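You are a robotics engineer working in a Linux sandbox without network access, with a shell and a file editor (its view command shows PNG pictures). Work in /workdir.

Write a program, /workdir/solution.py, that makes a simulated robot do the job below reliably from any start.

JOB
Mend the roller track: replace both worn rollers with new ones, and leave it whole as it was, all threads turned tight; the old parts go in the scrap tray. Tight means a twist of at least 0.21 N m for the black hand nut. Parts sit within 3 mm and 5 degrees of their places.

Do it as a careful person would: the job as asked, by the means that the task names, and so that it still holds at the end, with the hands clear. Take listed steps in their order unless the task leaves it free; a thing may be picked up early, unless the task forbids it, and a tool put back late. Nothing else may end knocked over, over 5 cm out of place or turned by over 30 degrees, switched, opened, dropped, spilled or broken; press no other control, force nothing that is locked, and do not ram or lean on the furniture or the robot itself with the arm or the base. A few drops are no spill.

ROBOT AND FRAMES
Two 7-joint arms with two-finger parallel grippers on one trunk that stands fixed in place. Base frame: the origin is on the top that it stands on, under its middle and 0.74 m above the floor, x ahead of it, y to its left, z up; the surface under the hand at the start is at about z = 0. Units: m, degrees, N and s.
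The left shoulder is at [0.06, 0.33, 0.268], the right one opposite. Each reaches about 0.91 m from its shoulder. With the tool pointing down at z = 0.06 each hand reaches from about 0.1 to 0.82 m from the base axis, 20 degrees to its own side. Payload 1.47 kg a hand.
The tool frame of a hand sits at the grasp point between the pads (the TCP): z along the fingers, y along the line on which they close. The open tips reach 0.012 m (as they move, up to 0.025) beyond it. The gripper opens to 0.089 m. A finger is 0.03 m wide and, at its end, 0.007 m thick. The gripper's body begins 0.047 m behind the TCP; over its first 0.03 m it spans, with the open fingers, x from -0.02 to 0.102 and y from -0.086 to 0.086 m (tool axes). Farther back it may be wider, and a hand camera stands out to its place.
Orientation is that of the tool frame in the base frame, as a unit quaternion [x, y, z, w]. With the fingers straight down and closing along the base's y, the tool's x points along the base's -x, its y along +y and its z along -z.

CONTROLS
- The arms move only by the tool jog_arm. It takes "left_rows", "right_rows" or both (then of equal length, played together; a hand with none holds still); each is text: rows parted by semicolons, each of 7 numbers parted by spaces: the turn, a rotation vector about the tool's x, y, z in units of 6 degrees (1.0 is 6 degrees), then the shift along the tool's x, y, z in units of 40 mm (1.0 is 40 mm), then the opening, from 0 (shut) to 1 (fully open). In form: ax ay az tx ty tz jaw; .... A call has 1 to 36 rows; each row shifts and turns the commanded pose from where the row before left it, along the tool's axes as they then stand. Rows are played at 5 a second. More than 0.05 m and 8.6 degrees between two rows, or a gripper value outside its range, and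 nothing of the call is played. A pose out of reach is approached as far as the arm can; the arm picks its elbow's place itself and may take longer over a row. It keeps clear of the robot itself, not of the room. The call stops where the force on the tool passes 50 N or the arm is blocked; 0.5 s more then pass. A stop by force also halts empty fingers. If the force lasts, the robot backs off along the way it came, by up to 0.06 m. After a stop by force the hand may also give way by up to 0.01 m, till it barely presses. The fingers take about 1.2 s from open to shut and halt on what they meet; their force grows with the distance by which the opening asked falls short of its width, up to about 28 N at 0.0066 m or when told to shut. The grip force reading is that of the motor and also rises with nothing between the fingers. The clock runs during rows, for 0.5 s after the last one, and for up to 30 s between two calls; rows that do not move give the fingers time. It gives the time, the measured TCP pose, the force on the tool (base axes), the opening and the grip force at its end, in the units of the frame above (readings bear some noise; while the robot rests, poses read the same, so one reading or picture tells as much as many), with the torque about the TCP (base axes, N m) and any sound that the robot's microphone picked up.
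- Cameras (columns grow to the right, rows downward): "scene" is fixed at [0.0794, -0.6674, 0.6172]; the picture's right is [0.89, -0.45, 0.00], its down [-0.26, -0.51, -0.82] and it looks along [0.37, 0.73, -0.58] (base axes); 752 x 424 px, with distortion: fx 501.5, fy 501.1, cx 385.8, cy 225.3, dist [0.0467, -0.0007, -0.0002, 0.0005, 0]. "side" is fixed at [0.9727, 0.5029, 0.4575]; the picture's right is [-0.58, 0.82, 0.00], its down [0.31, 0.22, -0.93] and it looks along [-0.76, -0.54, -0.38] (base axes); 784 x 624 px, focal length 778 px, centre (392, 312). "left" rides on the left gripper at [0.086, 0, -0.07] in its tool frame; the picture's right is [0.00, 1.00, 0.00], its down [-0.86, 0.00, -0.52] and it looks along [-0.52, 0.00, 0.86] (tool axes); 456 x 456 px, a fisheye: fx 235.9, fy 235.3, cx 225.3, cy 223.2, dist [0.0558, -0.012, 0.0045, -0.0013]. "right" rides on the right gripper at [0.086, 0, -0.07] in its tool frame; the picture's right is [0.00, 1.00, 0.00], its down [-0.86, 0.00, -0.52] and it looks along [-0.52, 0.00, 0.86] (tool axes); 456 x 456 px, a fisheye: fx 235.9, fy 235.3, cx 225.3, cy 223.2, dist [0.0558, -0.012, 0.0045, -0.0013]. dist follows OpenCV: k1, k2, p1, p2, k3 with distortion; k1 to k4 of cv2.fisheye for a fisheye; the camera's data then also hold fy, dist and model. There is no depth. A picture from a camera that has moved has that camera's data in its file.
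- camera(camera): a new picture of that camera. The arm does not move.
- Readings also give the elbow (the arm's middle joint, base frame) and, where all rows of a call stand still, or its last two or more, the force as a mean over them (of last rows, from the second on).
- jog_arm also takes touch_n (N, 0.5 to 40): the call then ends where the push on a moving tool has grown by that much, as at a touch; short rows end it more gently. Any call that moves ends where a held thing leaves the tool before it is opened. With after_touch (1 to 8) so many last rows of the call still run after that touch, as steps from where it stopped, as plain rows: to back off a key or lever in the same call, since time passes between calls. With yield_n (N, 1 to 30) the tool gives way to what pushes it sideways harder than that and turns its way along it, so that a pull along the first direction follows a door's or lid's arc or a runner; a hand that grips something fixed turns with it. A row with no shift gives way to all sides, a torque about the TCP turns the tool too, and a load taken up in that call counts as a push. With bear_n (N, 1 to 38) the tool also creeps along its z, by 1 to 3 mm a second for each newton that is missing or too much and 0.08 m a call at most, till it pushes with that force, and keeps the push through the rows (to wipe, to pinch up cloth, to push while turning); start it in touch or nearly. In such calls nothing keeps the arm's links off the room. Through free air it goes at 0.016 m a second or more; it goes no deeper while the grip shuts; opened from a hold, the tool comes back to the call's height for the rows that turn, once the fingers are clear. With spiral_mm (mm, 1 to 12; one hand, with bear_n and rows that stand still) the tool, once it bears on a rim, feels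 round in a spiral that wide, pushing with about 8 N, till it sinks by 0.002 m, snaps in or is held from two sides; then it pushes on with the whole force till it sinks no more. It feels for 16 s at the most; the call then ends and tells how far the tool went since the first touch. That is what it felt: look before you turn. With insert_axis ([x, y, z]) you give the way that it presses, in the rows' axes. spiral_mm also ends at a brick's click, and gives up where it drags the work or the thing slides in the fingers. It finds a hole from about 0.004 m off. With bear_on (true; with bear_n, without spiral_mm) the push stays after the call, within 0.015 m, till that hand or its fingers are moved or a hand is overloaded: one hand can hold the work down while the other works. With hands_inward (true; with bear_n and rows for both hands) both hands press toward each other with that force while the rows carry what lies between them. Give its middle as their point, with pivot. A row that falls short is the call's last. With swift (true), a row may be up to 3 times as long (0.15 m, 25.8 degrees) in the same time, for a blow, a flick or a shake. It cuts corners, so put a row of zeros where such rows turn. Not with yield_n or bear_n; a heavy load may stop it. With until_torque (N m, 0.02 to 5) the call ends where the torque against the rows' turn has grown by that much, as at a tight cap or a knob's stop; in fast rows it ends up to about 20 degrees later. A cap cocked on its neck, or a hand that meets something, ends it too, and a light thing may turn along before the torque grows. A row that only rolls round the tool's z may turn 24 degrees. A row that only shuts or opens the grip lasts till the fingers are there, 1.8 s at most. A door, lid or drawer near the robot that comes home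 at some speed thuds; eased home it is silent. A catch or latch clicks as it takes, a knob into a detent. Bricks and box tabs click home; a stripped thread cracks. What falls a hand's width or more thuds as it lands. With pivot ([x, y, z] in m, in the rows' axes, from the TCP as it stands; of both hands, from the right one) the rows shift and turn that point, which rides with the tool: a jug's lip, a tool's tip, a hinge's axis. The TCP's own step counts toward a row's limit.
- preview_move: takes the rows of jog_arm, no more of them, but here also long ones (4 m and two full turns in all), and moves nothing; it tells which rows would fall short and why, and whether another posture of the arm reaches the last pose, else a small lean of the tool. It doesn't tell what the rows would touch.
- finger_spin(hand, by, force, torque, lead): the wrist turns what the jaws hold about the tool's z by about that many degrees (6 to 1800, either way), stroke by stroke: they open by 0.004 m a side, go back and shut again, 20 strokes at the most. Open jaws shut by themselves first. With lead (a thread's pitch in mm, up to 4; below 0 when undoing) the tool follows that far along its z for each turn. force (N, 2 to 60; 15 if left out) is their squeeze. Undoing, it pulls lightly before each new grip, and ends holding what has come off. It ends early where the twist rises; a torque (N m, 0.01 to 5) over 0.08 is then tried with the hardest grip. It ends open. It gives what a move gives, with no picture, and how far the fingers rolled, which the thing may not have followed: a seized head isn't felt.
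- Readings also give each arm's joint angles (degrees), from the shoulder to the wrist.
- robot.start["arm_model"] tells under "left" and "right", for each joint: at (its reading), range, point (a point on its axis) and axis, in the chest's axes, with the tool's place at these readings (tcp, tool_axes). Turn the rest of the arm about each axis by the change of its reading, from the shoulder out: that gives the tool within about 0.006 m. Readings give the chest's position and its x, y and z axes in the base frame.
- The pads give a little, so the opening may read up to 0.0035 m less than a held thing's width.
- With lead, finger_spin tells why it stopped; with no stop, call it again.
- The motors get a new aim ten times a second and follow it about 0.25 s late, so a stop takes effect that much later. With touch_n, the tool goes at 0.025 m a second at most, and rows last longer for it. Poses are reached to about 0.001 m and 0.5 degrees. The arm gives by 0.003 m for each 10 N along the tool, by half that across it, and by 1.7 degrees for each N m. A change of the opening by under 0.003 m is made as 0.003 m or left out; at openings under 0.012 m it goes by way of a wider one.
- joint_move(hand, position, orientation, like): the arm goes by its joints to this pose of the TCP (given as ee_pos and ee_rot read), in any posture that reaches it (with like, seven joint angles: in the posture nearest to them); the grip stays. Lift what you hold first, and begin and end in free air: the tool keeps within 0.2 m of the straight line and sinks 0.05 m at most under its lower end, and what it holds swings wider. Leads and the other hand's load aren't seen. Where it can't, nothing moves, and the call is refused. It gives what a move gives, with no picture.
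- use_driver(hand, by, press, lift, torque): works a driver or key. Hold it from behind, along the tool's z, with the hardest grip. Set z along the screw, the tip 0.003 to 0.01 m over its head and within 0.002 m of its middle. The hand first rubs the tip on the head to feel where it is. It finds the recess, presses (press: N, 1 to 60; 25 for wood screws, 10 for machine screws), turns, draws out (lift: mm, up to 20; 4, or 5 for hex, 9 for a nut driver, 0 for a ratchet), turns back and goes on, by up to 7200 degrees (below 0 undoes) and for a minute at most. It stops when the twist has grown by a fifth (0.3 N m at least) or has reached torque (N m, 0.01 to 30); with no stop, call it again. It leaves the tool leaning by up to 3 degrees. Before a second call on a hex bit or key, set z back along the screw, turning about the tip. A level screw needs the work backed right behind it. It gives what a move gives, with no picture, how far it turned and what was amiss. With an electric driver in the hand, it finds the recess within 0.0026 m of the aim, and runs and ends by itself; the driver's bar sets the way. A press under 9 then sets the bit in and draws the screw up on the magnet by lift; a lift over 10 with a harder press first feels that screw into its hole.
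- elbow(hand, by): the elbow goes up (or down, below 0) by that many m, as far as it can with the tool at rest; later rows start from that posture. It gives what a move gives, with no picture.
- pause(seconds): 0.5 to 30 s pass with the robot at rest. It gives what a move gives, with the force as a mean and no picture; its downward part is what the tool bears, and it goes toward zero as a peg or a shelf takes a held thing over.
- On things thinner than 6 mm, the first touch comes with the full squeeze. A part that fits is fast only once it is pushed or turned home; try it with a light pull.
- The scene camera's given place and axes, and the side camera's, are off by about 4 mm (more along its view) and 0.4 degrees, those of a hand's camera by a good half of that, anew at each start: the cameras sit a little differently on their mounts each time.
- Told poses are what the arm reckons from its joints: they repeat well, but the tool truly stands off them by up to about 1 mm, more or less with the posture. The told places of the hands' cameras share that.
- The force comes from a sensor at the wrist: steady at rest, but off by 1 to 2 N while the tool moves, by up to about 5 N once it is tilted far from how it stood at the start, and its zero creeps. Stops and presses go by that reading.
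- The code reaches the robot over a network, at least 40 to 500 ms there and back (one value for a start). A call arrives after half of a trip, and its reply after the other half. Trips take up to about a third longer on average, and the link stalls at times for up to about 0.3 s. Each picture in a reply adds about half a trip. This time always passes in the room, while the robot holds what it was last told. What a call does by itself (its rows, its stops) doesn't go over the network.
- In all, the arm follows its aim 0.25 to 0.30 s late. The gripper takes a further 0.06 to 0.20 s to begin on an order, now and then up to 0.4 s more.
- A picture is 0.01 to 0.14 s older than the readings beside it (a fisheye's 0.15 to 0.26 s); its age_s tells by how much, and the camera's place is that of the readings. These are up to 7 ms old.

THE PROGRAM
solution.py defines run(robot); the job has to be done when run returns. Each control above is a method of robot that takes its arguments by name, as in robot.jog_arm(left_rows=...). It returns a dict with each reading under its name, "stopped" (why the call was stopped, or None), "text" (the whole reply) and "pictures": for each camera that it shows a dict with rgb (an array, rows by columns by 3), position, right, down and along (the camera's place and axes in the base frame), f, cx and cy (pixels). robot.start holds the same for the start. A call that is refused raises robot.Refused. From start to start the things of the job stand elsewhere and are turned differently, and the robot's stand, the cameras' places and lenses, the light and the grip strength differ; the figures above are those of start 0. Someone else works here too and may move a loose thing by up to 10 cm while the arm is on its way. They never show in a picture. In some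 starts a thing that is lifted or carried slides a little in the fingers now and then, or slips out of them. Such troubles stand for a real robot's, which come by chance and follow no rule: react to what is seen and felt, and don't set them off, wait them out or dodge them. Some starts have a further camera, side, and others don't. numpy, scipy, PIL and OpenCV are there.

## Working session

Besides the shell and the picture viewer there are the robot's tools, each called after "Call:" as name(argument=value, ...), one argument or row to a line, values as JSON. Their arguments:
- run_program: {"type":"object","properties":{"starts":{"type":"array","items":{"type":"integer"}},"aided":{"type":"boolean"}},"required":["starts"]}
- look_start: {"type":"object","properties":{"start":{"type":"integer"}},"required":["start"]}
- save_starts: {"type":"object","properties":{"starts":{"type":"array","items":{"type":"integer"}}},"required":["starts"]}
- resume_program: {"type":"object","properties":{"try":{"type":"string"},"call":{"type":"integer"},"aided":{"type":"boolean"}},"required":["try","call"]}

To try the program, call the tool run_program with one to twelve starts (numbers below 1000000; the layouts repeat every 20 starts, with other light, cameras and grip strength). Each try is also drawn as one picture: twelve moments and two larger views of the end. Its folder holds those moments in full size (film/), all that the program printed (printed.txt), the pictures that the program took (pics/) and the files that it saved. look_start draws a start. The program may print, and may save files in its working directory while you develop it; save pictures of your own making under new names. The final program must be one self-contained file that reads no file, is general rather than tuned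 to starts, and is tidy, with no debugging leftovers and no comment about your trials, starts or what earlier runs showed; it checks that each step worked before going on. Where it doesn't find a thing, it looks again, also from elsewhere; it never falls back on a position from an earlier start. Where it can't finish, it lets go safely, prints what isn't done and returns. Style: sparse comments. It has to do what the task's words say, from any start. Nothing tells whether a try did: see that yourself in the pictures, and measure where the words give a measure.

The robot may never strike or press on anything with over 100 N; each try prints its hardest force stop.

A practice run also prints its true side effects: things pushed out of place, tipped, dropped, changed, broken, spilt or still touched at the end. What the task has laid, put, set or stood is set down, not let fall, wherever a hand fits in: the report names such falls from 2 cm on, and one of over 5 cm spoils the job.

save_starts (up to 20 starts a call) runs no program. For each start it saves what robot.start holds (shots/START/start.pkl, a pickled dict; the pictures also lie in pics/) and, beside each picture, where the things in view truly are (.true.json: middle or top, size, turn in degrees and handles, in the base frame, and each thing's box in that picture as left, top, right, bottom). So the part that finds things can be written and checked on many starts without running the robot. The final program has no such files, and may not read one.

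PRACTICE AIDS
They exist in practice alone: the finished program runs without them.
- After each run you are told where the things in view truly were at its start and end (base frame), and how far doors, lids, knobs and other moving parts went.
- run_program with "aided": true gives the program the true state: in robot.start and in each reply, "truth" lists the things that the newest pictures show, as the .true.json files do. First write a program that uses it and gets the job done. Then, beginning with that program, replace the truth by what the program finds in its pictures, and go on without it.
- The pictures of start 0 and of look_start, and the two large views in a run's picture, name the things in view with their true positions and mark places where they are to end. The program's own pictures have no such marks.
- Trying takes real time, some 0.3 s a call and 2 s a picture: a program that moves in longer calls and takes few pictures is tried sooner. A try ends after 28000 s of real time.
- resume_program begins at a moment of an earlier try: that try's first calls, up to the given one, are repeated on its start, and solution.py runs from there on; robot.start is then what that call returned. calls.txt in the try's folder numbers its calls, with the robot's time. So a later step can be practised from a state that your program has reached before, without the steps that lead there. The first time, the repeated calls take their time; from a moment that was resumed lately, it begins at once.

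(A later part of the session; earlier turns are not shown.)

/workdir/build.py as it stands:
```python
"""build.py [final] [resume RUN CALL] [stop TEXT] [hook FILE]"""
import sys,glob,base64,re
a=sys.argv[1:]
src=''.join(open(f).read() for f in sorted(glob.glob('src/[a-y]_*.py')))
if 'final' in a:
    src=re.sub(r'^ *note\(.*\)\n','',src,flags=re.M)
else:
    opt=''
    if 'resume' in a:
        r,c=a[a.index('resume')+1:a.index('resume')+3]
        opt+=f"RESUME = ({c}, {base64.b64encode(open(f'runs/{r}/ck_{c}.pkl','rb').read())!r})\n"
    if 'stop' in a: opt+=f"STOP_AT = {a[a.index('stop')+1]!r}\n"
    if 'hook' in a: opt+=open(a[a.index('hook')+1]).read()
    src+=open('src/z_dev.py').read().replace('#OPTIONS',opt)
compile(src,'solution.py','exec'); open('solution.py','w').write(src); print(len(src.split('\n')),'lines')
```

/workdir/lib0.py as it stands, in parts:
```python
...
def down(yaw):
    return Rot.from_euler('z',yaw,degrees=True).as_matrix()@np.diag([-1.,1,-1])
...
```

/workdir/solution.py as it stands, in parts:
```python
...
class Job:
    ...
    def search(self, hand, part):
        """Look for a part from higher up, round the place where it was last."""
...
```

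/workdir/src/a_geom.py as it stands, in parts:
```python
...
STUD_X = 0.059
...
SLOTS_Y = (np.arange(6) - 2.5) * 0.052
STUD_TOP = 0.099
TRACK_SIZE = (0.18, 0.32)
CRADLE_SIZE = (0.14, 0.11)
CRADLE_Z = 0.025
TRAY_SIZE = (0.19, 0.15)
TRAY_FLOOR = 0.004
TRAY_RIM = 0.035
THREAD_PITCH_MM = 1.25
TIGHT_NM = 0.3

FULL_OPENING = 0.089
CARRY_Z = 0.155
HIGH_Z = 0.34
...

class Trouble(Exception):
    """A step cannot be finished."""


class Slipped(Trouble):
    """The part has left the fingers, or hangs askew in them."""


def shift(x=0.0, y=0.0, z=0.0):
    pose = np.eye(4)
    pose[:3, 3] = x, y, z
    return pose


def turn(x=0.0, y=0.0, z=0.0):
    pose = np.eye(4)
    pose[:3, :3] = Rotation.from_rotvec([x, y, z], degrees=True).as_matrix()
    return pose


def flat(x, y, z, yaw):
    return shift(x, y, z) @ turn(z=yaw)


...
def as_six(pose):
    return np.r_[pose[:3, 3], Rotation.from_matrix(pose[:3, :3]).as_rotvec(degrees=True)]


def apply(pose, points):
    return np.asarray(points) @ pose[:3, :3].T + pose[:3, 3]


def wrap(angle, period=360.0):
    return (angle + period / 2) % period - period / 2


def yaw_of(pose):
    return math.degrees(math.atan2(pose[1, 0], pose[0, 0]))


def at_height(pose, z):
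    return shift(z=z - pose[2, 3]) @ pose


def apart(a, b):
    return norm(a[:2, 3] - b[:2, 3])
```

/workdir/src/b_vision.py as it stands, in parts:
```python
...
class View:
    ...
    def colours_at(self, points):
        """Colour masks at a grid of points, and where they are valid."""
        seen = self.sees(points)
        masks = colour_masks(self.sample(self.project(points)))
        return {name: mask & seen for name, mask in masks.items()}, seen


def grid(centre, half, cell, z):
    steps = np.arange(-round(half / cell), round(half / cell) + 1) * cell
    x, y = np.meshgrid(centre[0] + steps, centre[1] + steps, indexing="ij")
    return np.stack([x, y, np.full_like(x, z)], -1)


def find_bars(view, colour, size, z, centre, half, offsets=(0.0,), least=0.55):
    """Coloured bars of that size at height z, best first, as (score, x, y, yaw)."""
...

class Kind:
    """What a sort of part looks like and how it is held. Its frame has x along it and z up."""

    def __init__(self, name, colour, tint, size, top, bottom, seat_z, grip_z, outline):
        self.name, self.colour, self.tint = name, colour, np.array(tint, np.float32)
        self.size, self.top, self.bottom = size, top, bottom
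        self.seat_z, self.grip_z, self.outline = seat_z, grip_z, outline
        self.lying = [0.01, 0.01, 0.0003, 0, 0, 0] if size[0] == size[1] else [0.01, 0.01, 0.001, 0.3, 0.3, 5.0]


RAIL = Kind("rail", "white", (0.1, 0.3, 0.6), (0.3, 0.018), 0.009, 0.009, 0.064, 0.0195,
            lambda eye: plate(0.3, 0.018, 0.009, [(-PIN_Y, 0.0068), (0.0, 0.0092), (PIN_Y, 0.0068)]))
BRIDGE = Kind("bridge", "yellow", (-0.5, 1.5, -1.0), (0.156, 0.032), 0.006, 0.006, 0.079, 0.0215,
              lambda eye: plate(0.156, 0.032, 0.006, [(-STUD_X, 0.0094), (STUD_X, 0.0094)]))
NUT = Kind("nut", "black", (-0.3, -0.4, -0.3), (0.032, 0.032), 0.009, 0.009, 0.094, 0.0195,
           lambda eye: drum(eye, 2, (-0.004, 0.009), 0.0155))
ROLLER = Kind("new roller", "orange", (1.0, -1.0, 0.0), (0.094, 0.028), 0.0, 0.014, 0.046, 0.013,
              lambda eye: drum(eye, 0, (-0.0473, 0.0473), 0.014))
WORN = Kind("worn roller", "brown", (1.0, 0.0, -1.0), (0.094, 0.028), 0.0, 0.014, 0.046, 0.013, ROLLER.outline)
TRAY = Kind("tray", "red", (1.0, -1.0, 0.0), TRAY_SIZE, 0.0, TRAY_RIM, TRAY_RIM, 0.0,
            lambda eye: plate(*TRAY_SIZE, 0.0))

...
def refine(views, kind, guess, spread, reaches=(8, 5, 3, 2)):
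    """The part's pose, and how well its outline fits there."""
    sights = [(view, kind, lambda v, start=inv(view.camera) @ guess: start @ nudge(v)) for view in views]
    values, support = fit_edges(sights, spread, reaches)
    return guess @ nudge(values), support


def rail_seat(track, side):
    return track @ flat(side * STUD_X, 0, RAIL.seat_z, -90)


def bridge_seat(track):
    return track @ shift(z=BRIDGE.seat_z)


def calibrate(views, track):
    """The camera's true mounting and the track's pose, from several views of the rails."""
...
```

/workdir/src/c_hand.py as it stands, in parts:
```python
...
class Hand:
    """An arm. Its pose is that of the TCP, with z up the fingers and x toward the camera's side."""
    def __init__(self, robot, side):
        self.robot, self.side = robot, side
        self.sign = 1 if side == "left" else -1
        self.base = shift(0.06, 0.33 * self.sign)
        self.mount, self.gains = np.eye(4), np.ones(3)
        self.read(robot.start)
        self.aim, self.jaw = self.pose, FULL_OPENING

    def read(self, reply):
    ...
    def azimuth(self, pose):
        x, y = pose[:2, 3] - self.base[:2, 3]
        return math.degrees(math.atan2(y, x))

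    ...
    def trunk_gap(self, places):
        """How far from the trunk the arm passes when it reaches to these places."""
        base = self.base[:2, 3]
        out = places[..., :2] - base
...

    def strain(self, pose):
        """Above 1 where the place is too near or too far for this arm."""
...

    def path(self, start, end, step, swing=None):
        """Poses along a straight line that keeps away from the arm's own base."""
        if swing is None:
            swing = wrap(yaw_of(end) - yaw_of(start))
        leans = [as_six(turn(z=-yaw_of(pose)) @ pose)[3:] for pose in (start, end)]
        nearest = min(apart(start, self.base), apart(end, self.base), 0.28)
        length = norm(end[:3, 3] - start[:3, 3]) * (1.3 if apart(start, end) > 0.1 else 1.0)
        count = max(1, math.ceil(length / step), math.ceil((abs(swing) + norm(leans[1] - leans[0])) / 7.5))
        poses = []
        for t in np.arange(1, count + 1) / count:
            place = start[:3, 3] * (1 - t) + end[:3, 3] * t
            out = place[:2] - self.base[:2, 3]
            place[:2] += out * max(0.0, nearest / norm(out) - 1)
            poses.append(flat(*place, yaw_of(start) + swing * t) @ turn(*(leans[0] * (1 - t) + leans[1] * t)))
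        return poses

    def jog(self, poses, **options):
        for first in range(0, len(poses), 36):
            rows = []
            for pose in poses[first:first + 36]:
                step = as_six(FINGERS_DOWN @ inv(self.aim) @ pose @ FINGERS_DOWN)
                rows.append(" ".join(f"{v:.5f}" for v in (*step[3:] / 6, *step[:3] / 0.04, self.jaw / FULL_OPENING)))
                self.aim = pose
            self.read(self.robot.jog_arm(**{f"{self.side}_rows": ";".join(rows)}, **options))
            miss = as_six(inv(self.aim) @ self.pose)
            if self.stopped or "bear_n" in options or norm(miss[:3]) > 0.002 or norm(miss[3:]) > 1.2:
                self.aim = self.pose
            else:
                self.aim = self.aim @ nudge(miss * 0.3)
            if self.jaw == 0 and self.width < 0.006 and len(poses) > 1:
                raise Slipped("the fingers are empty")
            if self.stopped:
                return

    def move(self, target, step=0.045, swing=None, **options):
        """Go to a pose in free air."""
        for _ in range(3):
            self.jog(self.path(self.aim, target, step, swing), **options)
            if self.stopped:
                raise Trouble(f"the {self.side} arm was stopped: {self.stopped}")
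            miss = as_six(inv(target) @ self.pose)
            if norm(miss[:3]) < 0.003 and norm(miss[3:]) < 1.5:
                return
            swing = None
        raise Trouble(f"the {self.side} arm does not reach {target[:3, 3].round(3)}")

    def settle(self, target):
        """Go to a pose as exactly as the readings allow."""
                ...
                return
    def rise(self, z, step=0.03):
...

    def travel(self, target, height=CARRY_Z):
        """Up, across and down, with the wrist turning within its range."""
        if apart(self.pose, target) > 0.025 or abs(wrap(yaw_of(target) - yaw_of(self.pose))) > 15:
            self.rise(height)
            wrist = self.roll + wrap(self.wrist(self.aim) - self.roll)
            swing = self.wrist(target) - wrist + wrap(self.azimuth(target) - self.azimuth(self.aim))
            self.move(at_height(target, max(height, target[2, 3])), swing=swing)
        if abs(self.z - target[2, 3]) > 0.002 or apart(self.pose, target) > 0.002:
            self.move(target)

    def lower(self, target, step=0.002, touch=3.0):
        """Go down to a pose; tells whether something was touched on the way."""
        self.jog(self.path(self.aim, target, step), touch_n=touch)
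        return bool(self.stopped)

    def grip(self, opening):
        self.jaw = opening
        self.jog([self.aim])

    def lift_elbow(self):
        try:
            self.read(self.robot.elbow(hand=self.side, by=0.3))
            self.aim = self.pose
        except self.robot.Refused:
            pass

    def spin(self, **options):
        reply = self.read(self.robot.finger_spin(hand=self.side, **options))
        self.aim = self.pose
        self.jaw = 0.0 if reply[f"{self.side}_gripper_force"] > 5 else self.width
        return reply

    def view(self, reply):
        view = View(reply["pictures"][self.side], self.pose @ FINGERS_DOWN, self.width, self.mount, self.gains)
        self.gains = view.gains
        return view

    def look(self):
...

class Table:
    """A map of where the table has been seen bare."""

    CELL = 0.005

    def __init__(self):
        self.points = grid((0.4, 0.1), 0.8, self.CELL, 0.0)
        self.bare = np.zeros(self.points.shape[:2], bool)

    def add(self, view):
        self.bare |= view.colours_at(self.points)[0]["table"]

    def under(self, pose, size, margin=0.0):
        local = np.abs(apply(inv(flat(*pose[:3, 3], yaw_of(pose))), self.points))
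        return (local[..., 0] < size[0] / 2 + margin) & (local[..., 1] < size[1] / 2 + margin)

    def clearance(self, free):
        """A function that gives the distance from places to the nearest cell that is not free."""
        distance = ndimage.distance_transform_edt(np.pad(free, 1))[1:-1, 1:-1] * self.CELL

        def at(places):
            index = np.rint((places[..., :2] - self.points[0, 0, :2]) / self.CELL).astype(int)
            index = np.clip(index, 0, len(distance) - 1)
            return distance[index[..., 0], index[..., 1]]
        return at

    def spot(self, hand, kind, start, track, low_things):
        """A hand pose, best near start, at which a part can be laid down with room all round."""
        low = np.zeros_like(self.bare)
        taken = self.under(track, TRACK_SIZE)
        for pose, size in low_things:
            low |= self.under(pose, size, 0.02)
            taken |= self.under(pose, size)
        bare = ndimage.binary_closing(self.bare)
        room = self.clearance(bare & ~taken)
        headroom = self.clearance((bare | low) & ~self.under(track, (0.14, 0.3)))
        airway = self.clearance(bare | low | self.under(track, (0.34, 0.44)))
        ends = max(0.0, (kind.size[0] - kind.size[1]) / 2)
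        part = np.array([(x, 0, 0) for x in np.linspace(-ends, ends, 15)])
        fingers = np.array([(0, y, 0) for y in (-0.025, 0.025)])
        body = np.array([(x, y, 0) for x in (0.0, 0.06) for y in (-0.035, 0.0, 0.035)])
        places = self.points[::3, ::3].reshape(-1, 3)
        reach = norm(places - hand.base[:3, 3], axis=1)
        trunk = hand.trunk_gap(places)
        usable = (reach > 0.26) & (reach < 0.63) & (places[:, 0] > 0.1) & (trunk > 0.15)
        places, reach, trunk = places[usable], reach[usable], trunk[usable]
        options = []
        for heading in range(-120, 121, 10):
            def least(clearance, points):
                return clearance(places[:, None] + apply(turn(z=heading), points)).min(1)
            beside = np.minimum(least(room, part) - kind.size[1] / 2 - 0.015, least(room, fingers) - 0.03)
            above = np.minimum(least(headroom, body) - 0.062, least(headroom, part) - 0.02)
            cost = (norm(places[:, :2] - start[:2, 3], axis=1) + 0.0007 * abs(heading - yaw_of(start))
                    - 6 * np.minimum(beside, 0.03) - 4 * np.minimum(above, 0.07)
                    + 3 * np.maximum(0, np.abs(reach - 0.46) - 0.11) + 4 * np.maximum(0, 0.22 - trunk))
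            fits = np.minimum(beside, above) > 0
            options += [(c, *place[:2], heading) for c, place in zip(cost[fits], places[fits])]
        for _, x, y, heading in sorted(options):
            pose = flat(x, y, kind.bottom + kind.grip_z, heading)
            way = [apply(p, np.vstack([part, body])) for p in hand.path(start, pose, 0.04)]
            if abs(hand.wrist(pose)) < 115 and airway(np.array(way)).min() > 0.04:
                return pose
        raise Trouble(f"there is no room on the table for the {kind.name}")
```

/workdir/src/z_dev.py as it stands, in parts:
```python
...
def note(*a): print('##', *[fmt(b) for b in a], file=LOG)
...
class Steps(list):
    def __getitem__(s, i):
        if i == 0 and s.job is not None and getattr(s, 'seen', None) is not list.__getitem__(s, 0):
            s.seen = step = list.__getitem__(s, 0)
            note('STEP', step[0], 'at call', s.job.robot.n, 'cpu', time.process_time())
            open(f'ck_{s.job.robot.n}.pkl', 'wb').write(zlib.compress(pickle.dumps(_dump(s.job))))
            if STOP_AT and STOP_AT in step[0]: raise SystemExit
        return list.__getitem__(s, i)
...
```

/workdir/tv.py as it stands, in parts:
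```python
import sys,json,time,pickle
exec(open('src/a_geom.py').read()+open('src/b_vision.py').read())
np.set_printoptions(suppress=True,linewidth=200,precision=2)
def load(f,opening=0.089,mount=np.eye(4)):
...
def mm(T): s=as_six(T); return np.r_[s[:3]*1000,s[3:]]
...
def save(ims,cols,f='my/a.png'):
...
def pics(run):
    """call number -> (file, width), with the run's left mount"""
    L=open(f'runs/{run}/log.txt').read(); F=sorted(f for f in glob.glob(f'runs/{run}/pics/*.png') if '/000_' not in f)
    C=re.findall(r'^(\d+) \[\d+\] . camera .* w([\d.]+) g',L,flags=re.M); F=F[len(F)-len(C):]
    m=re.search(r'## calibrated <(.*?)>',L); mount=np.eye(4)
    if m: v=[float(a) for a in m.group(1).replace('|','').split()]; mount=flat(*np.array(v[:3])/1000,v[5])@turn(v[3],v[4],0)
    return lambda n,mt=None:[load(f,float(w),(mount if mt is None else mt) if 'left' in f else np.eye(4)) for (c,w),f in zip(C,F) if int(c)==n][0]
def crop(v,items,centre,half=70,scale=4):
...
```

```bash
cd /workdir && mkdir -p old && cp -r src old/src_ctx2 && python3 - <<'E'
import re
a=open('src/a_geom.py').read()
a=a.replace('''class Trouble(Exception):
    """A step cannot be finished."""


class Slipped(Trouble):
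    """The part has left the fingers, or hangs askew in them."""
''','''class Trouble(Exception):
    """A step has not worked."""
''')
a=a.replace('''def at_height(pose, z):''','''def lean_of(pose):
    return as_six(turn(z=-yaw_of(pose)) @ pose)[3:]


def at_height(pose, z):''')
a=a.replace('''FULL_OPENING = 0.089
''','''ATTEMPTS = 6
FULL_OPENING = 0.089
''')
open('src/a_geom.py','w').write(a)

b=open('src/b_vision.py').read()
old=b[b.index('class Kind:'):b.index('RAIL = Kind(')]
new='''class Kind:
    """What a sort of part looks like and how it is held. Its frame has x along it and z up."""

    def __init__(self, colour, tint, size, top, bottom, seat_z, grip_z, outline):
        self.colour, self.tint = colour, np.array(tint, np.float32)
        self.size, self.top, self.bottom = size, top, bottom
        self.seat_z, self.grip_z, self.outline = seat_z, grip_z, outline
        # How far its pose may be off (x, y, z, roll, pitch, yaw) in each situation.
        if size[0] == size[1]:
            self.lying = [0.01, 0.01, 0.0003, 0, 0, 0]
            self.fallen = [0.01, 0.01, 0.01, 3, 3, 0]
            self.held = [0.003, 0.0005, 0.005, 0, 5, 0]
            self.seated = [0.0005, 0.0005, 0.004, 0, 0, 0]
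        else:
            self.lying = [0.01, 0.01, 0.001, 0.3, 0.3, 5]
            self.fallen = [0.01, 0.01, 0.01, 0, 6, 5]
            self.held = [0.01, 0.0007, 0.007, 0.3, 8, 0.7]
            self.seated = [0.01, 0.01, 0.004, 0.3, 0.5, 5]


'''
b=b.replace(old,new)
b=re.sub(r'= Kind\("[a-z ]+", ','= Kind(',b)
open('src/b_vision.py','w').write(b)

c=open('src/c_hand.py').read()
c=c.replace('''        self.aim, self.jaw = self.pose, FULL_OPENING
''','''        self.aim, self.jaw, self.load = self.pose, FULL_OPENING, None
''')
old=c[c.index('    def path('):c.index('    def jog(')]
new='''    def path(self, start, end, step, swing=None):
        """Evenly spaced poses along a straight line, bent round the arm's own base."""
        if swing is None:
            swing = wrap(yaw_of(end) - yaw_of(start))
        places = np.linspace(start[:3, 3], end[:3, 3], 200)
        out = places[:, :2] - self.base[:2, 3]
        reach = norm(out, axis=1, keepdims=True)
        places[:, :2] += out * np.maximum(0, min(reach[0, 0], reach[-1, 0], 0.28) / reach - 1)
        run = np.r_[0, np.cumsum(norm(np.diff(places, axis=0), axis=1) + 1e-9)]
        lean, tilt = lean_of(start), lean_of(end) - lean_of(start)
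        length = run[-1] * (1.3 if apart(start, end) > 0.1 else 1.0)
        count = max(1, math.ceil(length / step), math.ceil((abs(swing) + norm(tilt)) / 7.5))
        return [flat(*[np.interp(t * run[-1], run, axis) for axis in places.T], yaw_of(start) + swing * t)
                @ turn(*(lean + tilt * t)) for t in np.arange(1, count + 1) / count]

'''
c=c.replace(old,new)
c=c.replace('''            if self.jaw == 0 and self.width < 0.006 and len(poses) > 1:
                raise Slipped("the fingers are empty")
''','''            if self.load and (self.width < self.load.kind.size[1] - 0.006 or "left the tool" in self.stopped):
                part, self.load = self.load, None
                part.pose, part.astray = flat(*self.pose[:2, 3], part.pose[2, 3], yaw_of(self.pose)), True
                raise Trouble(f"the {part.name} has slipped out of the fingers")
''')
c=c.replace('''    def move(self, target, step=0.045, swing=None, **options):
        """Go to a pose in free air."""
        for _ in range(3):
            self.jog(self.path(self.aim, target, step, swing), **options)
''','''    def move(self, target, step=0.045, swing=None):
        """Go to a pose in free air."""
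        for _ in range(3):
            self.jog(self.path(self.aim, target, step, swing))
''')
old=c[c.index('    def travel('):c.index('    def lower(')]
new='''    def travel(self, target):
        """Up, across and down, with the wrist turning within its range."""
        if apart(self.pose, target) > 0.025 or abs(wrap(yaw_of(target) - yaw_of(self.pose))) > 15:
            height = HIGH_Z if max(self.z, target[2, 3]) > 0.28 else CARRY_Z
            self.rise(height)
            wrist = self.roll + wrap(self.wrist(self.aim) - self.roll)
            swing = self.wrist(target) - wrist + wrap(self.azimuth(target) - self.azimuth(self.aim))
            self.move(at_height(target, max(height, target[2, 3])), swing=swing)
        if abs(self.z - target[2, 3]) > 0.002 or apart(self.pose, target) > 0.002:
            self.move(target)

    def rest(self):
        self.travel(flat(0.3, 0.62 * self.sign, HIGH_Z, 40 * self.sign))

'''
c=c.replace(old,new)
old=c[c.index('    def grip('):c.index('    def lift_elbow(')]
new='''    def grip(self, opening):
        self.jaw = opening
        self.jog([self.aim])

    def release(self):
        self.load = None
        self.grip(min(FULL_OPENING, self.width + 0.012))

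'''
c=c.replace(old,new)
old=c[c.index('    def spin('):c.index('    def view(')]
new='''    def spin(self, degrees, **options):
        reply = self.read(self.robot.finger_spin(hand=self.side, by=degrees, force=15, **options))
        self.aim = self.pose
        self.jaw = 0.0 if reply[f"{self.side}_gripper_force"] > 5 else self.width

'''
c=c.replace(old,new)
old=c[c.index('class Table:'):]
new='''class Table:
    """A map of where the table has been seen bare."""

    CELL = 0.005

    def __init__(self):
        self.points = grid((0.4, 0.1), 0.8, self.CELL, 0.0)
        self.bare = np.zeros(self.points.shape[:2], bool)

    def add(self, view):
        self.bare |= ndimage.binary_closing(view.colours_at(self.points)[0]["table"])

    def under(self, things, margin=0.0):
        """The cells under things, given as (pose, size)."""
        covered = np.zeros_like(self.bare)
        for pose, size in things:
            local = np.abs(apply(inv(flat(*pose[:3, 3], yaw_of(pose))), self.points))
            covered |= (local[..., 0] < size[0] / 2 + margin) & (local[..., 1] < size[1] / 2 + margin)
        return covered

    def clearance(self, free):
        """A function that gives the distance from places to the nearest cell that is not free."""
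        distance = ndimage.distance_transform_edt(np.pad(free, 1))[1:-1, 1:-1] * self.CELL

        def at(places):
            index = np.rint((places[..., :2] - self.points[0, 0, :2]) / self.CELL).astype(int)
            index = np.clip(index, 0, len(distance) - 1)
            return distance[index[..., 0], index[..., 1]]
        return at

    def airway(self, track, low_things):
        """The clearance from whatever may stand taller than the track."""
        return self.clearance(self.bare | self.under(low_things, 0.02) | self.under([(track, TRACK_SIZE)], 0.07))

    def spot(self, hand, kind, start, track, low_things):
        """A pose, best near start, in which the hand can lay a part down with room all round."""
        room = self.clearance(self.bare & ~self.under(low_things + [(track, TRACK_SIZE)]))
        headroom = self.clearance((self.bare | self.under(low_things, 0.02)) & ~self.under([(track, TRACK_SIZE)], -0.015))
        airway = self.airway(track, low_things)
        ends = max(0.0, (kind.size[0] - kind.size[1]) / 2)
        part = np.array([(x, 0, 0) for x in np.linspace(-ends, ends, 15)])
        fingers = np.array([(0, y, 0) for y in (-0.025, 0.025)])
        body = np.array([(x, y, 0) for x in (0.0, 0.06) for y in (-0.035, 0.0, 0.035)])
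        places = self.points[::3, ::3].reshape(-1, 3)
        reach = norm(places - hand.base[:3, 3], axis=1)
        trunk = hand.trunk_gap(places)
        usable = (reach > 0.26) & (reach < 0.63) & (places[:, 0] > 0.1) & (trunk > 0.15)
        places, reach, trunk = places[usable], reach[usable], trunk[usable]
        options = []
        for heading in range(-120, 121, 10):
            def least(clearance, points):
                return clearance(places[:, None] + apply(turn(z=heading), points)).min(1)
            beside = np.minimum(least(room, part) - kind.size[1] / 2 - 0.015, least(room, fingers) - 0.03)
            above = np.minimum(least(headroom, body) - 0.062, least(headroom, part) - 0.02)
            cost = (0.6 * norm(places[:, :2] - start[:2, 3], axis=1) + 0.0005 * abs(heading - yaw_of(start))
                    - 6 * np.minimum(beside, 0.035) - 4 * np.minimum(above, 0.09)
                    + 4 * np.maximum(0, np.abs(reach - 0.45) - 0.12) + 4 * np.maximum(0, 0.24 - trunk))
            fits = np.minimum(beside, above) > 0
            options += [(c, *place[:2], heading) for c, place in zip(cost[fits], places[fits])]
        for _, x, y, heading in sorted(options):
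            pose = flat(x, y, kind.bottom, heading)
            way = [apply(p, np.vstack([part, body])) for p in hand.path(start, pose, 0.04)]
            if abs(hand.wrist(pose)) < 115 and airway(np.array(way)).min() > 0.04:
                return pose
        raise Trouble("there is no room on the table to lay a part down")

'''
c=c.replace(old,new)
open('src/c_hand.py','w').write(c)
E
cat > src/d_job.py <<'E'

# ---------------------------------------------------------------- the job

class Part:
    def __init__(self, kind, name):
        self.kind, self.name = kind, name
        self.pose = self.seat = self.spot = self.grip = None
        self.astray = False
        self.blocked = 0


class Job:
    def __init__(self, robot):
        self.robot = robot
        self.left, self.right = Hand(robot, "left"), Hand(robot, "right")
        self.table = Table()
        self.track = self.tray = self.cradle = None
        self.attempt = 0
        self.nuts = [Part(NUT, "near nut"), Part(NUT, "far nut")]
        self.bridge = Part(BRIDGE, "bridge")
        self.rails = [Part(RAIL, "near rail"), Part(RAIL, "far rail")]
        self.worn = [Part(WORN, "first worn roller"), Part(WORN, "second worn roller")]
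        self.spares = [Part(ROLLER, "first new roller"), Part(ROLLER, "second new roller")]
        self.sound = [Part(ROLLER, "sound roller") for _ in range(4)]
        self.covers = self.nuts + [self.bridge] + self.rails
        self.parts = self.covers + self.worn + self.spares + self.sound
        self.steps = [
            ("find the track, the tray and the new rollers", self.survey),
            *[(f"take off the {part.name}", self.take_off, part) for part in self.covers],
            ("find the worn rollers", self.find_worn),
            *[(f"scrap the {part.name}", self.scrap, part) for part in self.worn],
            *[(f"fit the {part.name}", self.fit, part) for part in self.spares + self.rails[::-1] + [self.bridge]],
            *[(f"tighten the {part.name}", self.tighten, part) for part in self.nuts],
            ("check the finished track", self.inspect),
        ]

    def mend(self):
        """Work through the steps; one that fails is begun anew with empty hands."""
        while self.steps and self.attempt < ATTEMPTS:
            name, action, *arguments = self.steps[0]
            try:
                action(*arguments)
                self.steps.pop(0)
                self.attempt = 0
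            except (Trouble, self.robot.Refused) as trouble:
                print(f"While trying to {name}: {trouble}")
                note("TROUBLE", name, trouble)
                self.attempt += 1
                for hand in (self.left, self.right):
                    self.empty(hand)

    def empty(self, hand):
        """Lay down what the hand holds, open it and lift it clear."""
        hand.aim = hand.pose
        actions = [lambda: hand.load and self.park(hand, hand.load),
                   lambda: hand.load and self.drop_off(hand, hand.load),
                   lambda: hand.jaw == 0 and hand.release(),
                   lambda: hand.rise(CARRY_Z, 0.015)]
        for action in actions:
            try:
                action()
            except (Trouble, self.robot.Refused) as trouble:
                print(f"While clearing the {hand.side} hand: {trouble}")
                hand.aim = hand.pose

    def use(self, hand):
        (self.right if hand is self.left else self.left).rest()
        return hand

    # ---- looking round

    def survey(self):
        left, right = self.left, self.right
        views = [left.view(self.robot.start), right.view(self.robot.start)] if self.attempt == 0 else []
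        ahead = (0.45, 0.36, 0.54)[self.attempt % 3]
        for hand, y in ((right, -0.3), (left, 0.55), (left, 0.3), (left, 0.05)):
            if hand is left:
                right.rest()
            hand.jaw = FULL_OPENING
            hand.travel(flat(ahead, y, HIGH_Z, 0 if self.attempt < 3 else 45 * hand.sign))
            hand.lift_elbow()
            views.append(hand.look())
        for view in views:
            self.table.add(view)
        self.find_track(views[-2:], (0.38, 0.1), 0.4)
        self.measure_track()
        self.find_tray([views[-4], views[-1]])
        self.find_spares(views[-3:-1])
        seats = [self.track @ shift(side * STUD_X, 0, NUT.seat_z) for side in (-1, 1)]
        seats += [self.track @ shift(z=BRIDGE.seat_z)] + [rail_seat(self.track, side) for side in (-1, 1)]
        for part, seat in zip(self.covers, seats):
            part.pose, part.seat, part.spot = seat, seat, None
        for part in self.rails + [self.bridge] + self.nuts:
            part.spot = self.table.spot(self.left, part.kind, part.seat, self.track, self.low_things())
            note("spot", part.name, part.spot)

    def find_track(self, views, centre, half):
        found = [bar for view in views for bar in
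                 find_bars(view, "white", RAIL.size, RAIL.seat_z + RAIL.top, centre, half, (-STUD_X, STUD_X), 0.5)[:1]]
        note("track", found)
        if not found:
            raise Trouble("the track is not in sight")
        _, x, y, yaw = max(found)
        self.track = flat(x, y, 0, wrap(yaw - 90, 180))

    def measure_track(self):
        views = []
        for y, z, heading in ((0, 0.24, 0), (0.03, 0.17, 90), (0, 0.155, 0), (-0.03, 0.17, -90)):
            self.left.travel(self.track @ flat(0, y, z, heading))
            views.append(self.left.look())
            self.table.add(views[-1])
            if len(views) == 1:
                self.find_track(views, self.track[:2, 3], 0.22)
        mount, track, support = calibrate(views, self.track)
        note("calibrated", mount, track, support)
        if support < 0.5:
            raise Trouble("the track cannot be measured")
        self.left.mount, self.track = mount, track

    def find_tray(self, views):
        found = [bar for view in views for bar in find_bars(view, "red", TRAY_SIZE, 0.02, (0.38, -0.2), 0.35)]
        note("trays", found)
        if not found:
            raise Trouble("the scrap tray is not in sight")
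        _, x, y, yaw = max(found)
        self.tray = flat(x, y, TRAY_RIM, wrap(yaw, 180))

    def find_spares(self, views):
        poses = []
        found = [bar for view in views for bar in
                 find_bars(view, "orange", ROLLER.size, CRADLE_Z, (0.38, 0.38), 0.31, least=0.65)]
        note("spares", found)
        for _, x, y, yaw in sorted(found, reverse=True):
            pose = flat(x, y, CRADLE_Z, wrap(yaw, 180))
            off_track = (np.abs(apply(inv(self.track), pose[:3, 3]))[:2] > (0.1, 0.18)).any()
            if off_track and all(apart(pose, other) > 0.03 for other in poses):
                poses.append(pose)
        if len(poses) < 2:
            raise Trouble("the new rollers are not in sight")
        self.spares[0].pose, self.spares[1].pose = poses[:2]
        self.cradle = flat(*(poses[0][:3, 3] + poses[1][:3, 3]) / 2, yaw_of(poses[0]))

    def low_things(self):
        things = [(self.tray, TRAY_SIZE), (self.cradle, CRADLE_SIZE)]
        for part in self.parts:
            if part.spot is not None:
                things += [(part.spot, part.kind.size), (part.spot, (0.04, 0.09))]
        return things

    def view_slots(self):
        """A view of the track, and which of its slots hold an orange roller."""
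        hand = self.use(self.left)
        hand.jaw = FULL_OPENING
        hand.travel(self.track @ flat(*((-0.05, 0, 0.19, 0), (0, 0.05, 0.2, -90), (-0.03, 0, 0.24, 0))[self.attempt % 3]))
        view = hand.look()
        shares = [view.share("orange", self.track @ shift(0, y, 0.052), (0.07, 0.012)) for y in SLOTS_Y]
        note("orange", shares)
        return view, np.array(shares) > 0.5

    def measure_tray(self, view):
        """Tells whether the tray was found."""
        guesses = [self.tray] + [flat(x, y, TRAY_RIM, yaw) for _, x, y, yaw in
                                 find_bars(view, "red", TRAY_SIZE, 0.02, self.tray[:2, 3], 0.25, least=0.3)[:1]]
        fits = [refine([view], TRAY, guess @ turn(z=quarter), [0.02, 0.02, 0.001, 0, 0, 10], (20, 12, 6, 3))
                for guess in guesses for quarter in (0, 90)]
        pose, support = max(fits, key=lambda fit: fit[1])
        note("tray", pose, [fit[1] for fit in fits])
        if support > 0.65:
            self.tray = flat(*pose[:2, 3], TRAY_RIM, wrap(yaw_of(pose), 180))
        return support > 0.65

    def sightings(self, hand, part):
        """Poses that the part may have: its last one, then those seen from above and from further round."""
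        kind, last = part.kind, part.pose
        if not part.astray:
            yield last, []
        others = [p.pose for p in self.parts if p is not part and p.kind is kind and p.pose is not None]
        airway = self.table.airway(self.track, self.low_things())
        round_about = [(-0.12, 0, HIGH_Z), (0.08, 0, HIGH_Z), (-0.04, 0.14, HIGH_Z), (-0.04, -0.14, HIGH_Z)]
        for offset in [(0, 0, 0.22)] + round_about:
            outlook = flat(*(at_height(last, 0)[:3, 3] + offset), hand.azimuth(last) if offset[0] else yaw_of(hand.pose))
            if offset[0] and hand.strain(outlook) > 1:
                continue
            hand.jaw = FULL_OPENING
            hand.travel(outlook)
            view, fits = hand.look(), []
            for z in {round(height, 2) for height in (last[2, 3], kind.bottom, kind.seat_z)}:
                for score, x, y, yaw in find_bars(view, kind.colour, kind.size, z + kind.top, last[:2, 3], 0.3, least=0.4)[:8]:
                    guess = flat(x, y, z, yaw_of(last) + (0 if kind is NUT else wrap(yaw - yaw_of(last), 180)))
                    pose, support = refine([view], kind, guess, kind.fallen)
                    note("candidate", score, guess, pose, support, airway(pose[:3, 3]))
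                    if (support > 0.45 and -0.015 < pose[2, 3] - kind.bottom < 0.115 and airway(pose[:3, 3]) > 0.04
                            and all(apart(pose, other) > 0.02 for other in others)):
                        fits.append((support + score - apart(pose, last), pose))
            if fits:
                yield max(fits, key=lambda fit: fit[0])[1], [view]

    def locate(self, hand, part):
        """Bring the open hand just above a part, and measure the part from there."""
        kind, last = part.kind, part.pose
        for part.pose, views in self.sightings(hand, part):
            for _ in range(3):
                hand.jaw = kind.size[1] + 0.018
                hand.travel(shift(z=0.045) @ self.grasp(hand, part))
                pose, support = refine(views + [hand.look()], kind, part.pose, kind.fallen if views else kind.lying)
                note("locate", part.name, part.pose, pose, support)
                if support < (0.55 if views else 0.7):
                    break
                change, part.pose = norm(pose[:3, 3] - part.pose[:3, 3]), pose
                if change < 0.006:
                    part.astray = False
                    return
        part.pose = last
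        raise Trouble(f"the {part.name} is not found")

    # ---- handling

    def grasp(self, hand, part):
        """Where to grip: at the middle, or further along where that is blocked or out of reach."""
        kind = part.kind
        middle = flat(*part.pose[:3, 3], yaw_of(part.pose))
        if kind is not NUT:
            middle = middle @ turn(y=lean_of(part.pose)[1])
        slack = np.clip(kind.size[0] / 2 - 0.022, 0, 0.05)
        wanted = slack * (0, 1, -1)[part.blocked % 3]
        along = min(np.linspace(-slack, slack, 21), key=lambda x: abs(x - wanted)
                    + 5 * max(0, abs(apart(middle @ shift(x), hand.base) - 0.44) - 0.25))
        return middle @ shift(along, 0, kind.grip_z)

    def close_on(self, hand, part):
        kind, grasp = part.kind, self.grasp(hand, part)
        hand.jaw = kind.size[1] + 0.018
        hand.travel(shift(z=0.035) @ grasp)
        if hand.lower(grasp, 0.005, 4.0):
            if hand.z > grasp[2, 3] + 0.005:
                part.blocked += 1
                if kind is NUT:
                    part.pose = flat(*part.pose[:3, 3], hand.azimuth(grasp) + wrap(hand.wrist(grasp) + 50, 180))
                raise Trouble(f"something is in the way of the fingers at the {part.name}")
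            hand.rise(hand.z + 0.0025)
        hand.grip(0.0)
        if abs(hand.width - kind.size[1]) > 0.003:
            raise Trouble(f"the fingers missed the {part.name}")
        held = as_six(inv(hand.pose) @ part.pose)
        part.grip = shift(held[0], 0, held[2])
        if kind in (RAIL, BRIDGE) and refine([hand.look()], kind, hand.pose @ part.grip, kind.lying)[1] < 0.55:
            raise Trouble(f"the {part.name} is not where it was gripped")

    def unscrew(self, hand, nut):
        for _ in range(5):
            hand.spin(-1800, lead=-THREAD_PITCH_MM, torque=0.8)
            if hand.jaw == 0 or hand.stopped:
                break
        if hand.jaw != 0:
            nut.astray = True
            raise Trouble(f"the {nut.name} has not come off")

    def take(self, hand, part):
        """Grip a part and lift it out of its place."""
        if part.kind is not WORN or self.attempt:
            self.locate(hand, part)
        if part in self.covers and part.grip is None and apart(part.pose, part.seat) < 0.002:
            part.seat = part.pose
        self.close_on(hand, part)
        if part.kind is NUT and apart(part.pose, part.seat) < 0.005:
            self.unscrew(hand, part)
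        hand.load, part.blocked = part, 0
        hand.rise(hand.z + 0.05, 0.008)

    def in_hand(self, hand, part):
        """Measure how the part hangs in the fingers, in which it may have slid down."""
        kind = part.kind
        if kind is WORN:
            return
        view, held = hand.look(), hand.pose @ part.grip
        pose, support = refine([view], kind, held, kind.held)
        if support < 0.65:
            fits = [refine([view], kind, held @ shift(z=-0.006) @ turn(y=pitch), kind.held) for pitch in (0, -7, 7)]
            pose, support = max(fits + [(pose, support + 0.1)], key=lambda fit: fit[1])
        slide = as_six(inv(held) @ pose)
        note("in hand", part.name, part.grip, inv(hand.pose) @ pose, support)
        if kind is not NUT and slide[2] > -0.0015 and abs(slide[4]) < 1.2:
            pose, support = refine([view], kind, held, np.multiply(kind.held, (1, 1, 0, 0, 0, 1)))
            note("   level", inv(hand.pose) @ pose, support)
        if support > 0.45:
            part.grip = inv(hand.pose) @ pose

    def let_go(self, hand, part, place):
        hand.release()
        part.pose = place
        hand.rise(hand.z + 0.04)

    def touch_down(self, hand, part, place):
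        """Lower the held part to that pose; tells whether it came to rest there."""
        target = place @ inv(part.grip)
        touched = hand.lower(shift(z=0.01) @ target, 0.005) or hand.lower(shift(z=-0.008) @ target)
        note("down", part.name, inv(target) @ hand.pose)
        return touched and hand.z - target[2, 3] < 0.008

    def park(self, hand, part):
        """Lay the held part on a free spot of the table."""
        for _ in range(3):
            if part.spot is None:
                part.spot = self.table.spot(hand, part.kind, hand.pose, self.track, self.low_things())
            hand.travel(shift(z=0.045) @ part.spot @ inv(part.grip))
            self.in_hand(hand, part)
            if self.touch_down(hand, part, part.spot):
                self.let_go(hand, part, part.spot)
                return
            self.table.bare &= ~self.table.under([(part.spot, part.kind.size)])
            part.spot = None
        raise Trouble(f"the {part.name} does not come to rest on the table")

    def drop_off(self, hand, part):
        """Lower the held part onto whatever is under it."""
        hand.lower(at_height(hand.aim, 0.02), 0.004)
        part.astray = True
        self.let_go(hand, part, hand.pose @ part.grip)

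    def insert(self, hand, part, seat, depth):
        """Lower the held part into its seat, feeling for the holes where it catches."""
        for _ in range(2):
            hand.travel(shift(z=depth + 0.015) @ seat @ inv(part.grip))
            self.in_hand(hand, part)
            target = seat @ inv(part.grip)
            hand.settle(shift(z=depth + 0.003) @ target)
            for push in range(4):
                if push:
                    hand.jog([hand.aim] * 3, bear_n=8, spiral_mm=3)
                hand.lower(at_height(hand.aim, target[2, 3] - 0.004) if push else shift(z=-0.004) @ target)
                note("insert", part.name, push, inv(target) @ hand.pose)
                if hand.z - target[2, 3] < (0.004 if push else 0.0025):
                    return
            hand.rise(target[2, 3] + depth + 0.015, 0.008)
        raise Trouble(f"the {part.name} does not go into its seat")

    def check_seat(self, hand, part):
        pose, support = refine([hand.look()], part.kind, part.seat, part.kind.seated)
        off = as_six(inv(part.seat) @ pose)
        note("seated", part.name, inv(part.seat) @ pose, support)
        part.astray = support < 0.55 or norm(off[:3]) > 0.003 or norm(off[3:]) > 2
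        if part.astray:
            raise Trouble(f"the {part.name} does not sit in its place")

    # ---- the steps

    def take_off(self, part):
        hand = self.use(self.left)
        self.take(hand, part)
        self.park(hand, part)

    def find_worn(self):
        _, orange = self.view_slots()
        if orange.sum() != len(self.sound):
            raise Trouble("the worn rollers are not told from the sound ones")
        for part, y in zip(self.worn + self.sound, [*SLOTS_Y[~orange], *SLOTS_Y[orange]]):
            part.pose = part.seat = self.track @ shift(0, y, ROLLER.seat_z)
        for spare, worn in zip(self.spares, self.worn):
            spare.seat = worn.seat

    def scrap(self, worn):
        hand = self.use(min(self.left, self.right, key=lambda h: max(h.strain(self.tray), h.strain(worn.pose), 0.8)))
        self.take(hand, worn)
        for back, height in ((0.02, CARRY_Z), (0.0, 0.2), (0.02, CARRY_Z), (0.04, 0.26)):
            hand.travel(at_height(self.tray, height) @ shift(-back))
            view = hand.look()
            if not self.measure_tray(view):
                continue
            lanes = [self.tray @ shift(0, y, TRAY_FLOOR + WORN.bottom - TRAY_RIM) for y in (-0.028, 0.028)]
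            place, aimed = max(lanes, key=lambda lane: view.share("red", lane, (0.13, 0.05))), self.tray
            note("lanes", [view.share("red", lane, (0.13, 0.05)) for lane in lanes])
            hand.travel(shift(z=0.045) @ place @ inv(worn.grip))
            if self.touch_down(hand, worn, place) and self.measure_tray(hand.look()) and apart(aimed, self.tray) < 0.015:
                self.let_go(hand, worn, place)
                return
        raise Trouble(f"the {worn.name} does not come to rest in the tray")

    def fit(self, part):
        hand = self.use(self.left)
        self.take(hand, part)
        self.insert(hand, part, part.seat, 0.024 if part.kind is ROLLER else STUD_TOP - part.kind.seat_z + part.kind.bottom)
        self.let_go(hand, part, part.seat)
        self.check_seat(hand, part)

    def tighten(self, nut):
        hand = self.use(self.left)
        self.take(hand, nut)
        thread = shift(z=THREAD_LENGTH) @ nut.seat
        self.insert(hand, nut, thread, STUD_TOP - thread[2, 3] + NUT.bottom)
        hand.release()
        nut.pose, nut.astray = nut.seat, True
        hand.settle(thread @ shift(z=NUT.grip_z + 0.001))
        for _ in range(4):
            hand.spin(1800, lead=THREAD_PITCH_MM, torque=TIGHT_NM)
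            if hand.stopped:
                break
        hand.spin(90, torque=TIGHT_NM)
        if "torque asked" not in hand.stopped:
            raise Trouble(f"the {nut.name} has not become tight")
        hand.travel(at_height(nut.seat, CARRY_Z))
        self.check_seat(hand, nut)

    def inspect(self):
        view, orange = self.view_slots()
        supports = [refine([view], part.kind, part.seat, part.kind.seated, (3, 2))[1] for part in self.covers]
        note("inspect", supports)
        self.left.rest()
        if not orange.all() or min(supports) < 0.35:
            raise Trouble("the track does not look whole")


def run(robot):
    job = Job(robot)
    job.mend()
    if job.steps:
        print("Not done: " + "; ".join(step[0] for step in job.steps))
    else:
        print("The track is mended.")
E
python3 - <<'E'
a=open('/workdir/src/a_geom.py').read()
a=a.replace("THREAD_PITCH_MM = 1.25\n","THREAD_LENGTH = 0.0075\nTHREAD_PITCH_MM = 1.25\n")
open('/workdir/src/a_geom.py','w').write(a)
b=open('/workdir/src/b_vision.py').read()
b=b.replace('''        return {name: mask & seen for name, mask in masks.items()}, seen
''','''        return {name: mask & seen for name, mask in masks.items()}, seen

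    def share(self, colour, pose, size):
        """How much of a flat patch shows that colour."""
        masks, seen = self.colours_at(apply(pose, grid((0, 0), 0.5, 0.05, 0.0) * (*size, 0)))
        return masks[colour].sum() / max(1, seen.sum())
''')
b=b.replace('''def bridge_seat(track):
    return track @ shift(z=BRIDGE.seat_z)


''','')
open('/workdir/src/b_vision.py','w').write(b)
z=open('/workdir/src/z_dev.py').read()
z=z.replace("if i == 0 and s.job is not None and getattr(s, 'seen', None) is not list.__getitem__(s, 0):\n            s.seen = step = list.__getitem__(s, 0)","if i == 0 and s.job is not None:\n            step = list.__getitem__(s, 0)")
open('/workdir/src/z_dev.py','w').write(z)
E
python3 build.py; grep -n "Kind(" -A1 src/b_vision.py
```

```text
1102 lines
187:RAIL = Kind("white", (0.1, 0.3, 0.6), (0.3, 0.018), 0.009, 0.009, 0.064, 0.0195,
188-            lambda eye: plate(0.3, 0.018, 0.009, [(-PIN_Y, 0.0068), (0.0, 0.0092), (PIN_Y, 0.0068)]))
189:BRIDGE = Kind("yellow", (-0.5, 1.5, -1.0), (0.156, 0.032), 0.006, 0.006, 0.079, 0.0215,
190-              lambda eye: plate(0.156, 0.032, 0.006, [(-STUD_X, 0.0094), (STUD_X, 0.0094)]))
191:NUT = Kind("black", (-0.3, -0.4, -0.3), (0.032, 0.032), 0.009, 0.009, 0.094, 0.0195,
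192-           lambda eye: drum(eye, 2, (-0.004, 0.009), 0.0155))
193:ROLLER = Kind("orange", (1.0, -1.0, 0.0), (0.094, 0.028), 0.0, 0.014, 0.046, 0.013,
194-              lambda eye: drum(eye, 0, (-0.0473, 0.0473), 0.014))
195:WORN = Kind("brown", (1.0, 0.0, -1.0), (0.094, 0.028), 0.0, 0.014, 0.046, 0.013, ROLLER.outline)
196:TRAY = Kind("red", (1.0, -1.0, 0.0), TRAY_SIZE, 0.0, TRAY_RIM, TRAY_RIM, 0.0,
197-            lambda eye: plate(*TRAY_SIZE, 0.0))
```

```bash
cd /workdir && python3 - <<'E'
d=open('src/d_job.py').read()
d=d.replace('''        for part.pose, views in self.sightings(hand, part):
            for _ in range(3):''','''        for guess, views in self.sightings(hand, part):
            part.pose = guess
            for _ in range(3):''')
d=d.replace("kind.lying)[1] < 0.55:","kind.lying)[1] < 0.68:")
d=d.replace('''and airway(pose[:3, 3]) > 0.04
                            and all(''','''and airway(pose[:3, 3]) > 0.04
                            and hand.strain(pose) < 1.25 and all(''')
open('src/d_job.py','w').write(d)
c=open('src/c_hand.py').read()
c=c.replace('''        self.travel(flat(0.3, 0.62 * self.sign, HIGH_Z, 40 * self.sign))
''','''        aside = flat(0.3, 0.62 * self.sign, HIGH_Z, 40 * self.sign)
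        if norm(aside[:3, 3] - self.pose[:3, 3]) > 0.02:
            self.travel(aside)
''')
open('src/c_hand.py','w').write(c)
E
cat > t5.py <<'E'
from tv import *
ims=[]
for run in ['010_start10','010_start14','010_start15','010_start17','010_start19','009_start3','009_start5','009_start7']:
    L=open(f'runs/{run}/log.txt').read()
    P=pics(run)
    tr=[float(a) for a in re.search(r'## calibrated <.*?> <(.*?)>',L).group(1).replace('|','').split()]
    track=flat(tr[0]/1000,tr[1]/1000,0,tr[5])
    n=int(re.search(r'STEP scrap worn roller 1 at call (\d+)',L).group(1))
    v=P(n)
    out=[]; items=[]
    for y in (-0.026,0.078):
        g=track@shift(0,y,0.046)
        p,s=refine([v],WORN,g,WORN.fallen); out.append((mm(inv(g)@p).round(1).tolist(),round(s,2))); items.append((WORN,p))
    print(run,out,[np.round(b,2).tolist() for b in find_bars(v,'brown',WORN.size,0.046,track[:2,3],0.3,least=0.3)[:4]])
    ims.append(crop(v,items,track[:3,3]+[0,0.026,0.046],75,2))
save(ims,4)
E
python3 t5.py
```

```text
010_start10 [([0.2, 0.2, 0.0, 0.0, 1.9, -0.4], np.float64(0.82)), ([0.1, 0.4, -0.6, 0.0, 2.0, 0.6], np.float64(0.77))] [[0.78, 0.38, 0.03, 0.0], [0.65, 0.38, 0.13, 0.0]]
010_start14 [([-0.2, -0.1, -0.5, 0.0, 2.9, -0.2], np.float64(0.75)), ([-0.3, 0.4, -1.0, 0.0, 3.5, 1.2], np.float64(0.76))] [[0.77, 0.38, 0.07, 0.0], [0.7, 0.38, 0.18, 0.0]]
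010_start15 [([0.2, -0.3, 1.4, -0.0, 2.6, -0.1], np.float64(0.75)), ([-0.5, -0.6, 0.3, -0.0, 3.4, 1.0], np.float64(0.74))] [[0.75, 0.43, 0.17, 0.0], [0.7, 0.43, 0.28, 0.0]]
010_start17 [([0.5, 0.2, 1.0, 0.0, 3.5, -0.5], np.float64(0.68)), ([0.0, -0.0, -0.2, 0.0, 4.9, 1.4], np.float64(0.74))] [[0.75, 0.38, 0.07, 0.0], [0.7, 0.38, 0.18, 0.0]]
010_start19 [([0.6, -0.3, 0.0, 0.0, 1.8, -0.2], np.float64(0.8)), ([-0.1, -0.0, -0.8, 0.0, 4.1, 1.6], np.float64(0.79))] [[0.73, 0.38, 0.02, 0.0], [0.64, 0.38, 0.13, 0.0]]
009_start3 [([0.1, 0.3, 0.2, -0.0, 1.8, -0.3], np.float64(0.81)), ([0.2, -0.0, 0.7, -0.0, 2.0, 0.3], np.float64(0.78))] [[0.75, 0.38, 0.02, 0.0], [0.67, 0.38, 0.13, 0.0]]
009_start5 [([-0.1, 0.5, 1.3, 0.0, 5.5, -0.6], np.float64(0.72)), ([2.5, -2.6, 7.0, 0.0, -1.6, -1.4], np.float64(0.66))] [[0.75, 0.38, 0.12, 0.0], [0.7, 0.38, 0.23, 0.0]]
009_start7 [([-0.2, -0.0, 0.1, 0.0, 2.9, -0.3], np.float64(0.76)), ([-0.2, 0.2, -0.4, 0.0, 2.1, 0.7], np.float64(0.8))] [[0.74, 0.38, 0.12, 0.0], [0.62, 0.38, 0.23, 174.0]]
```

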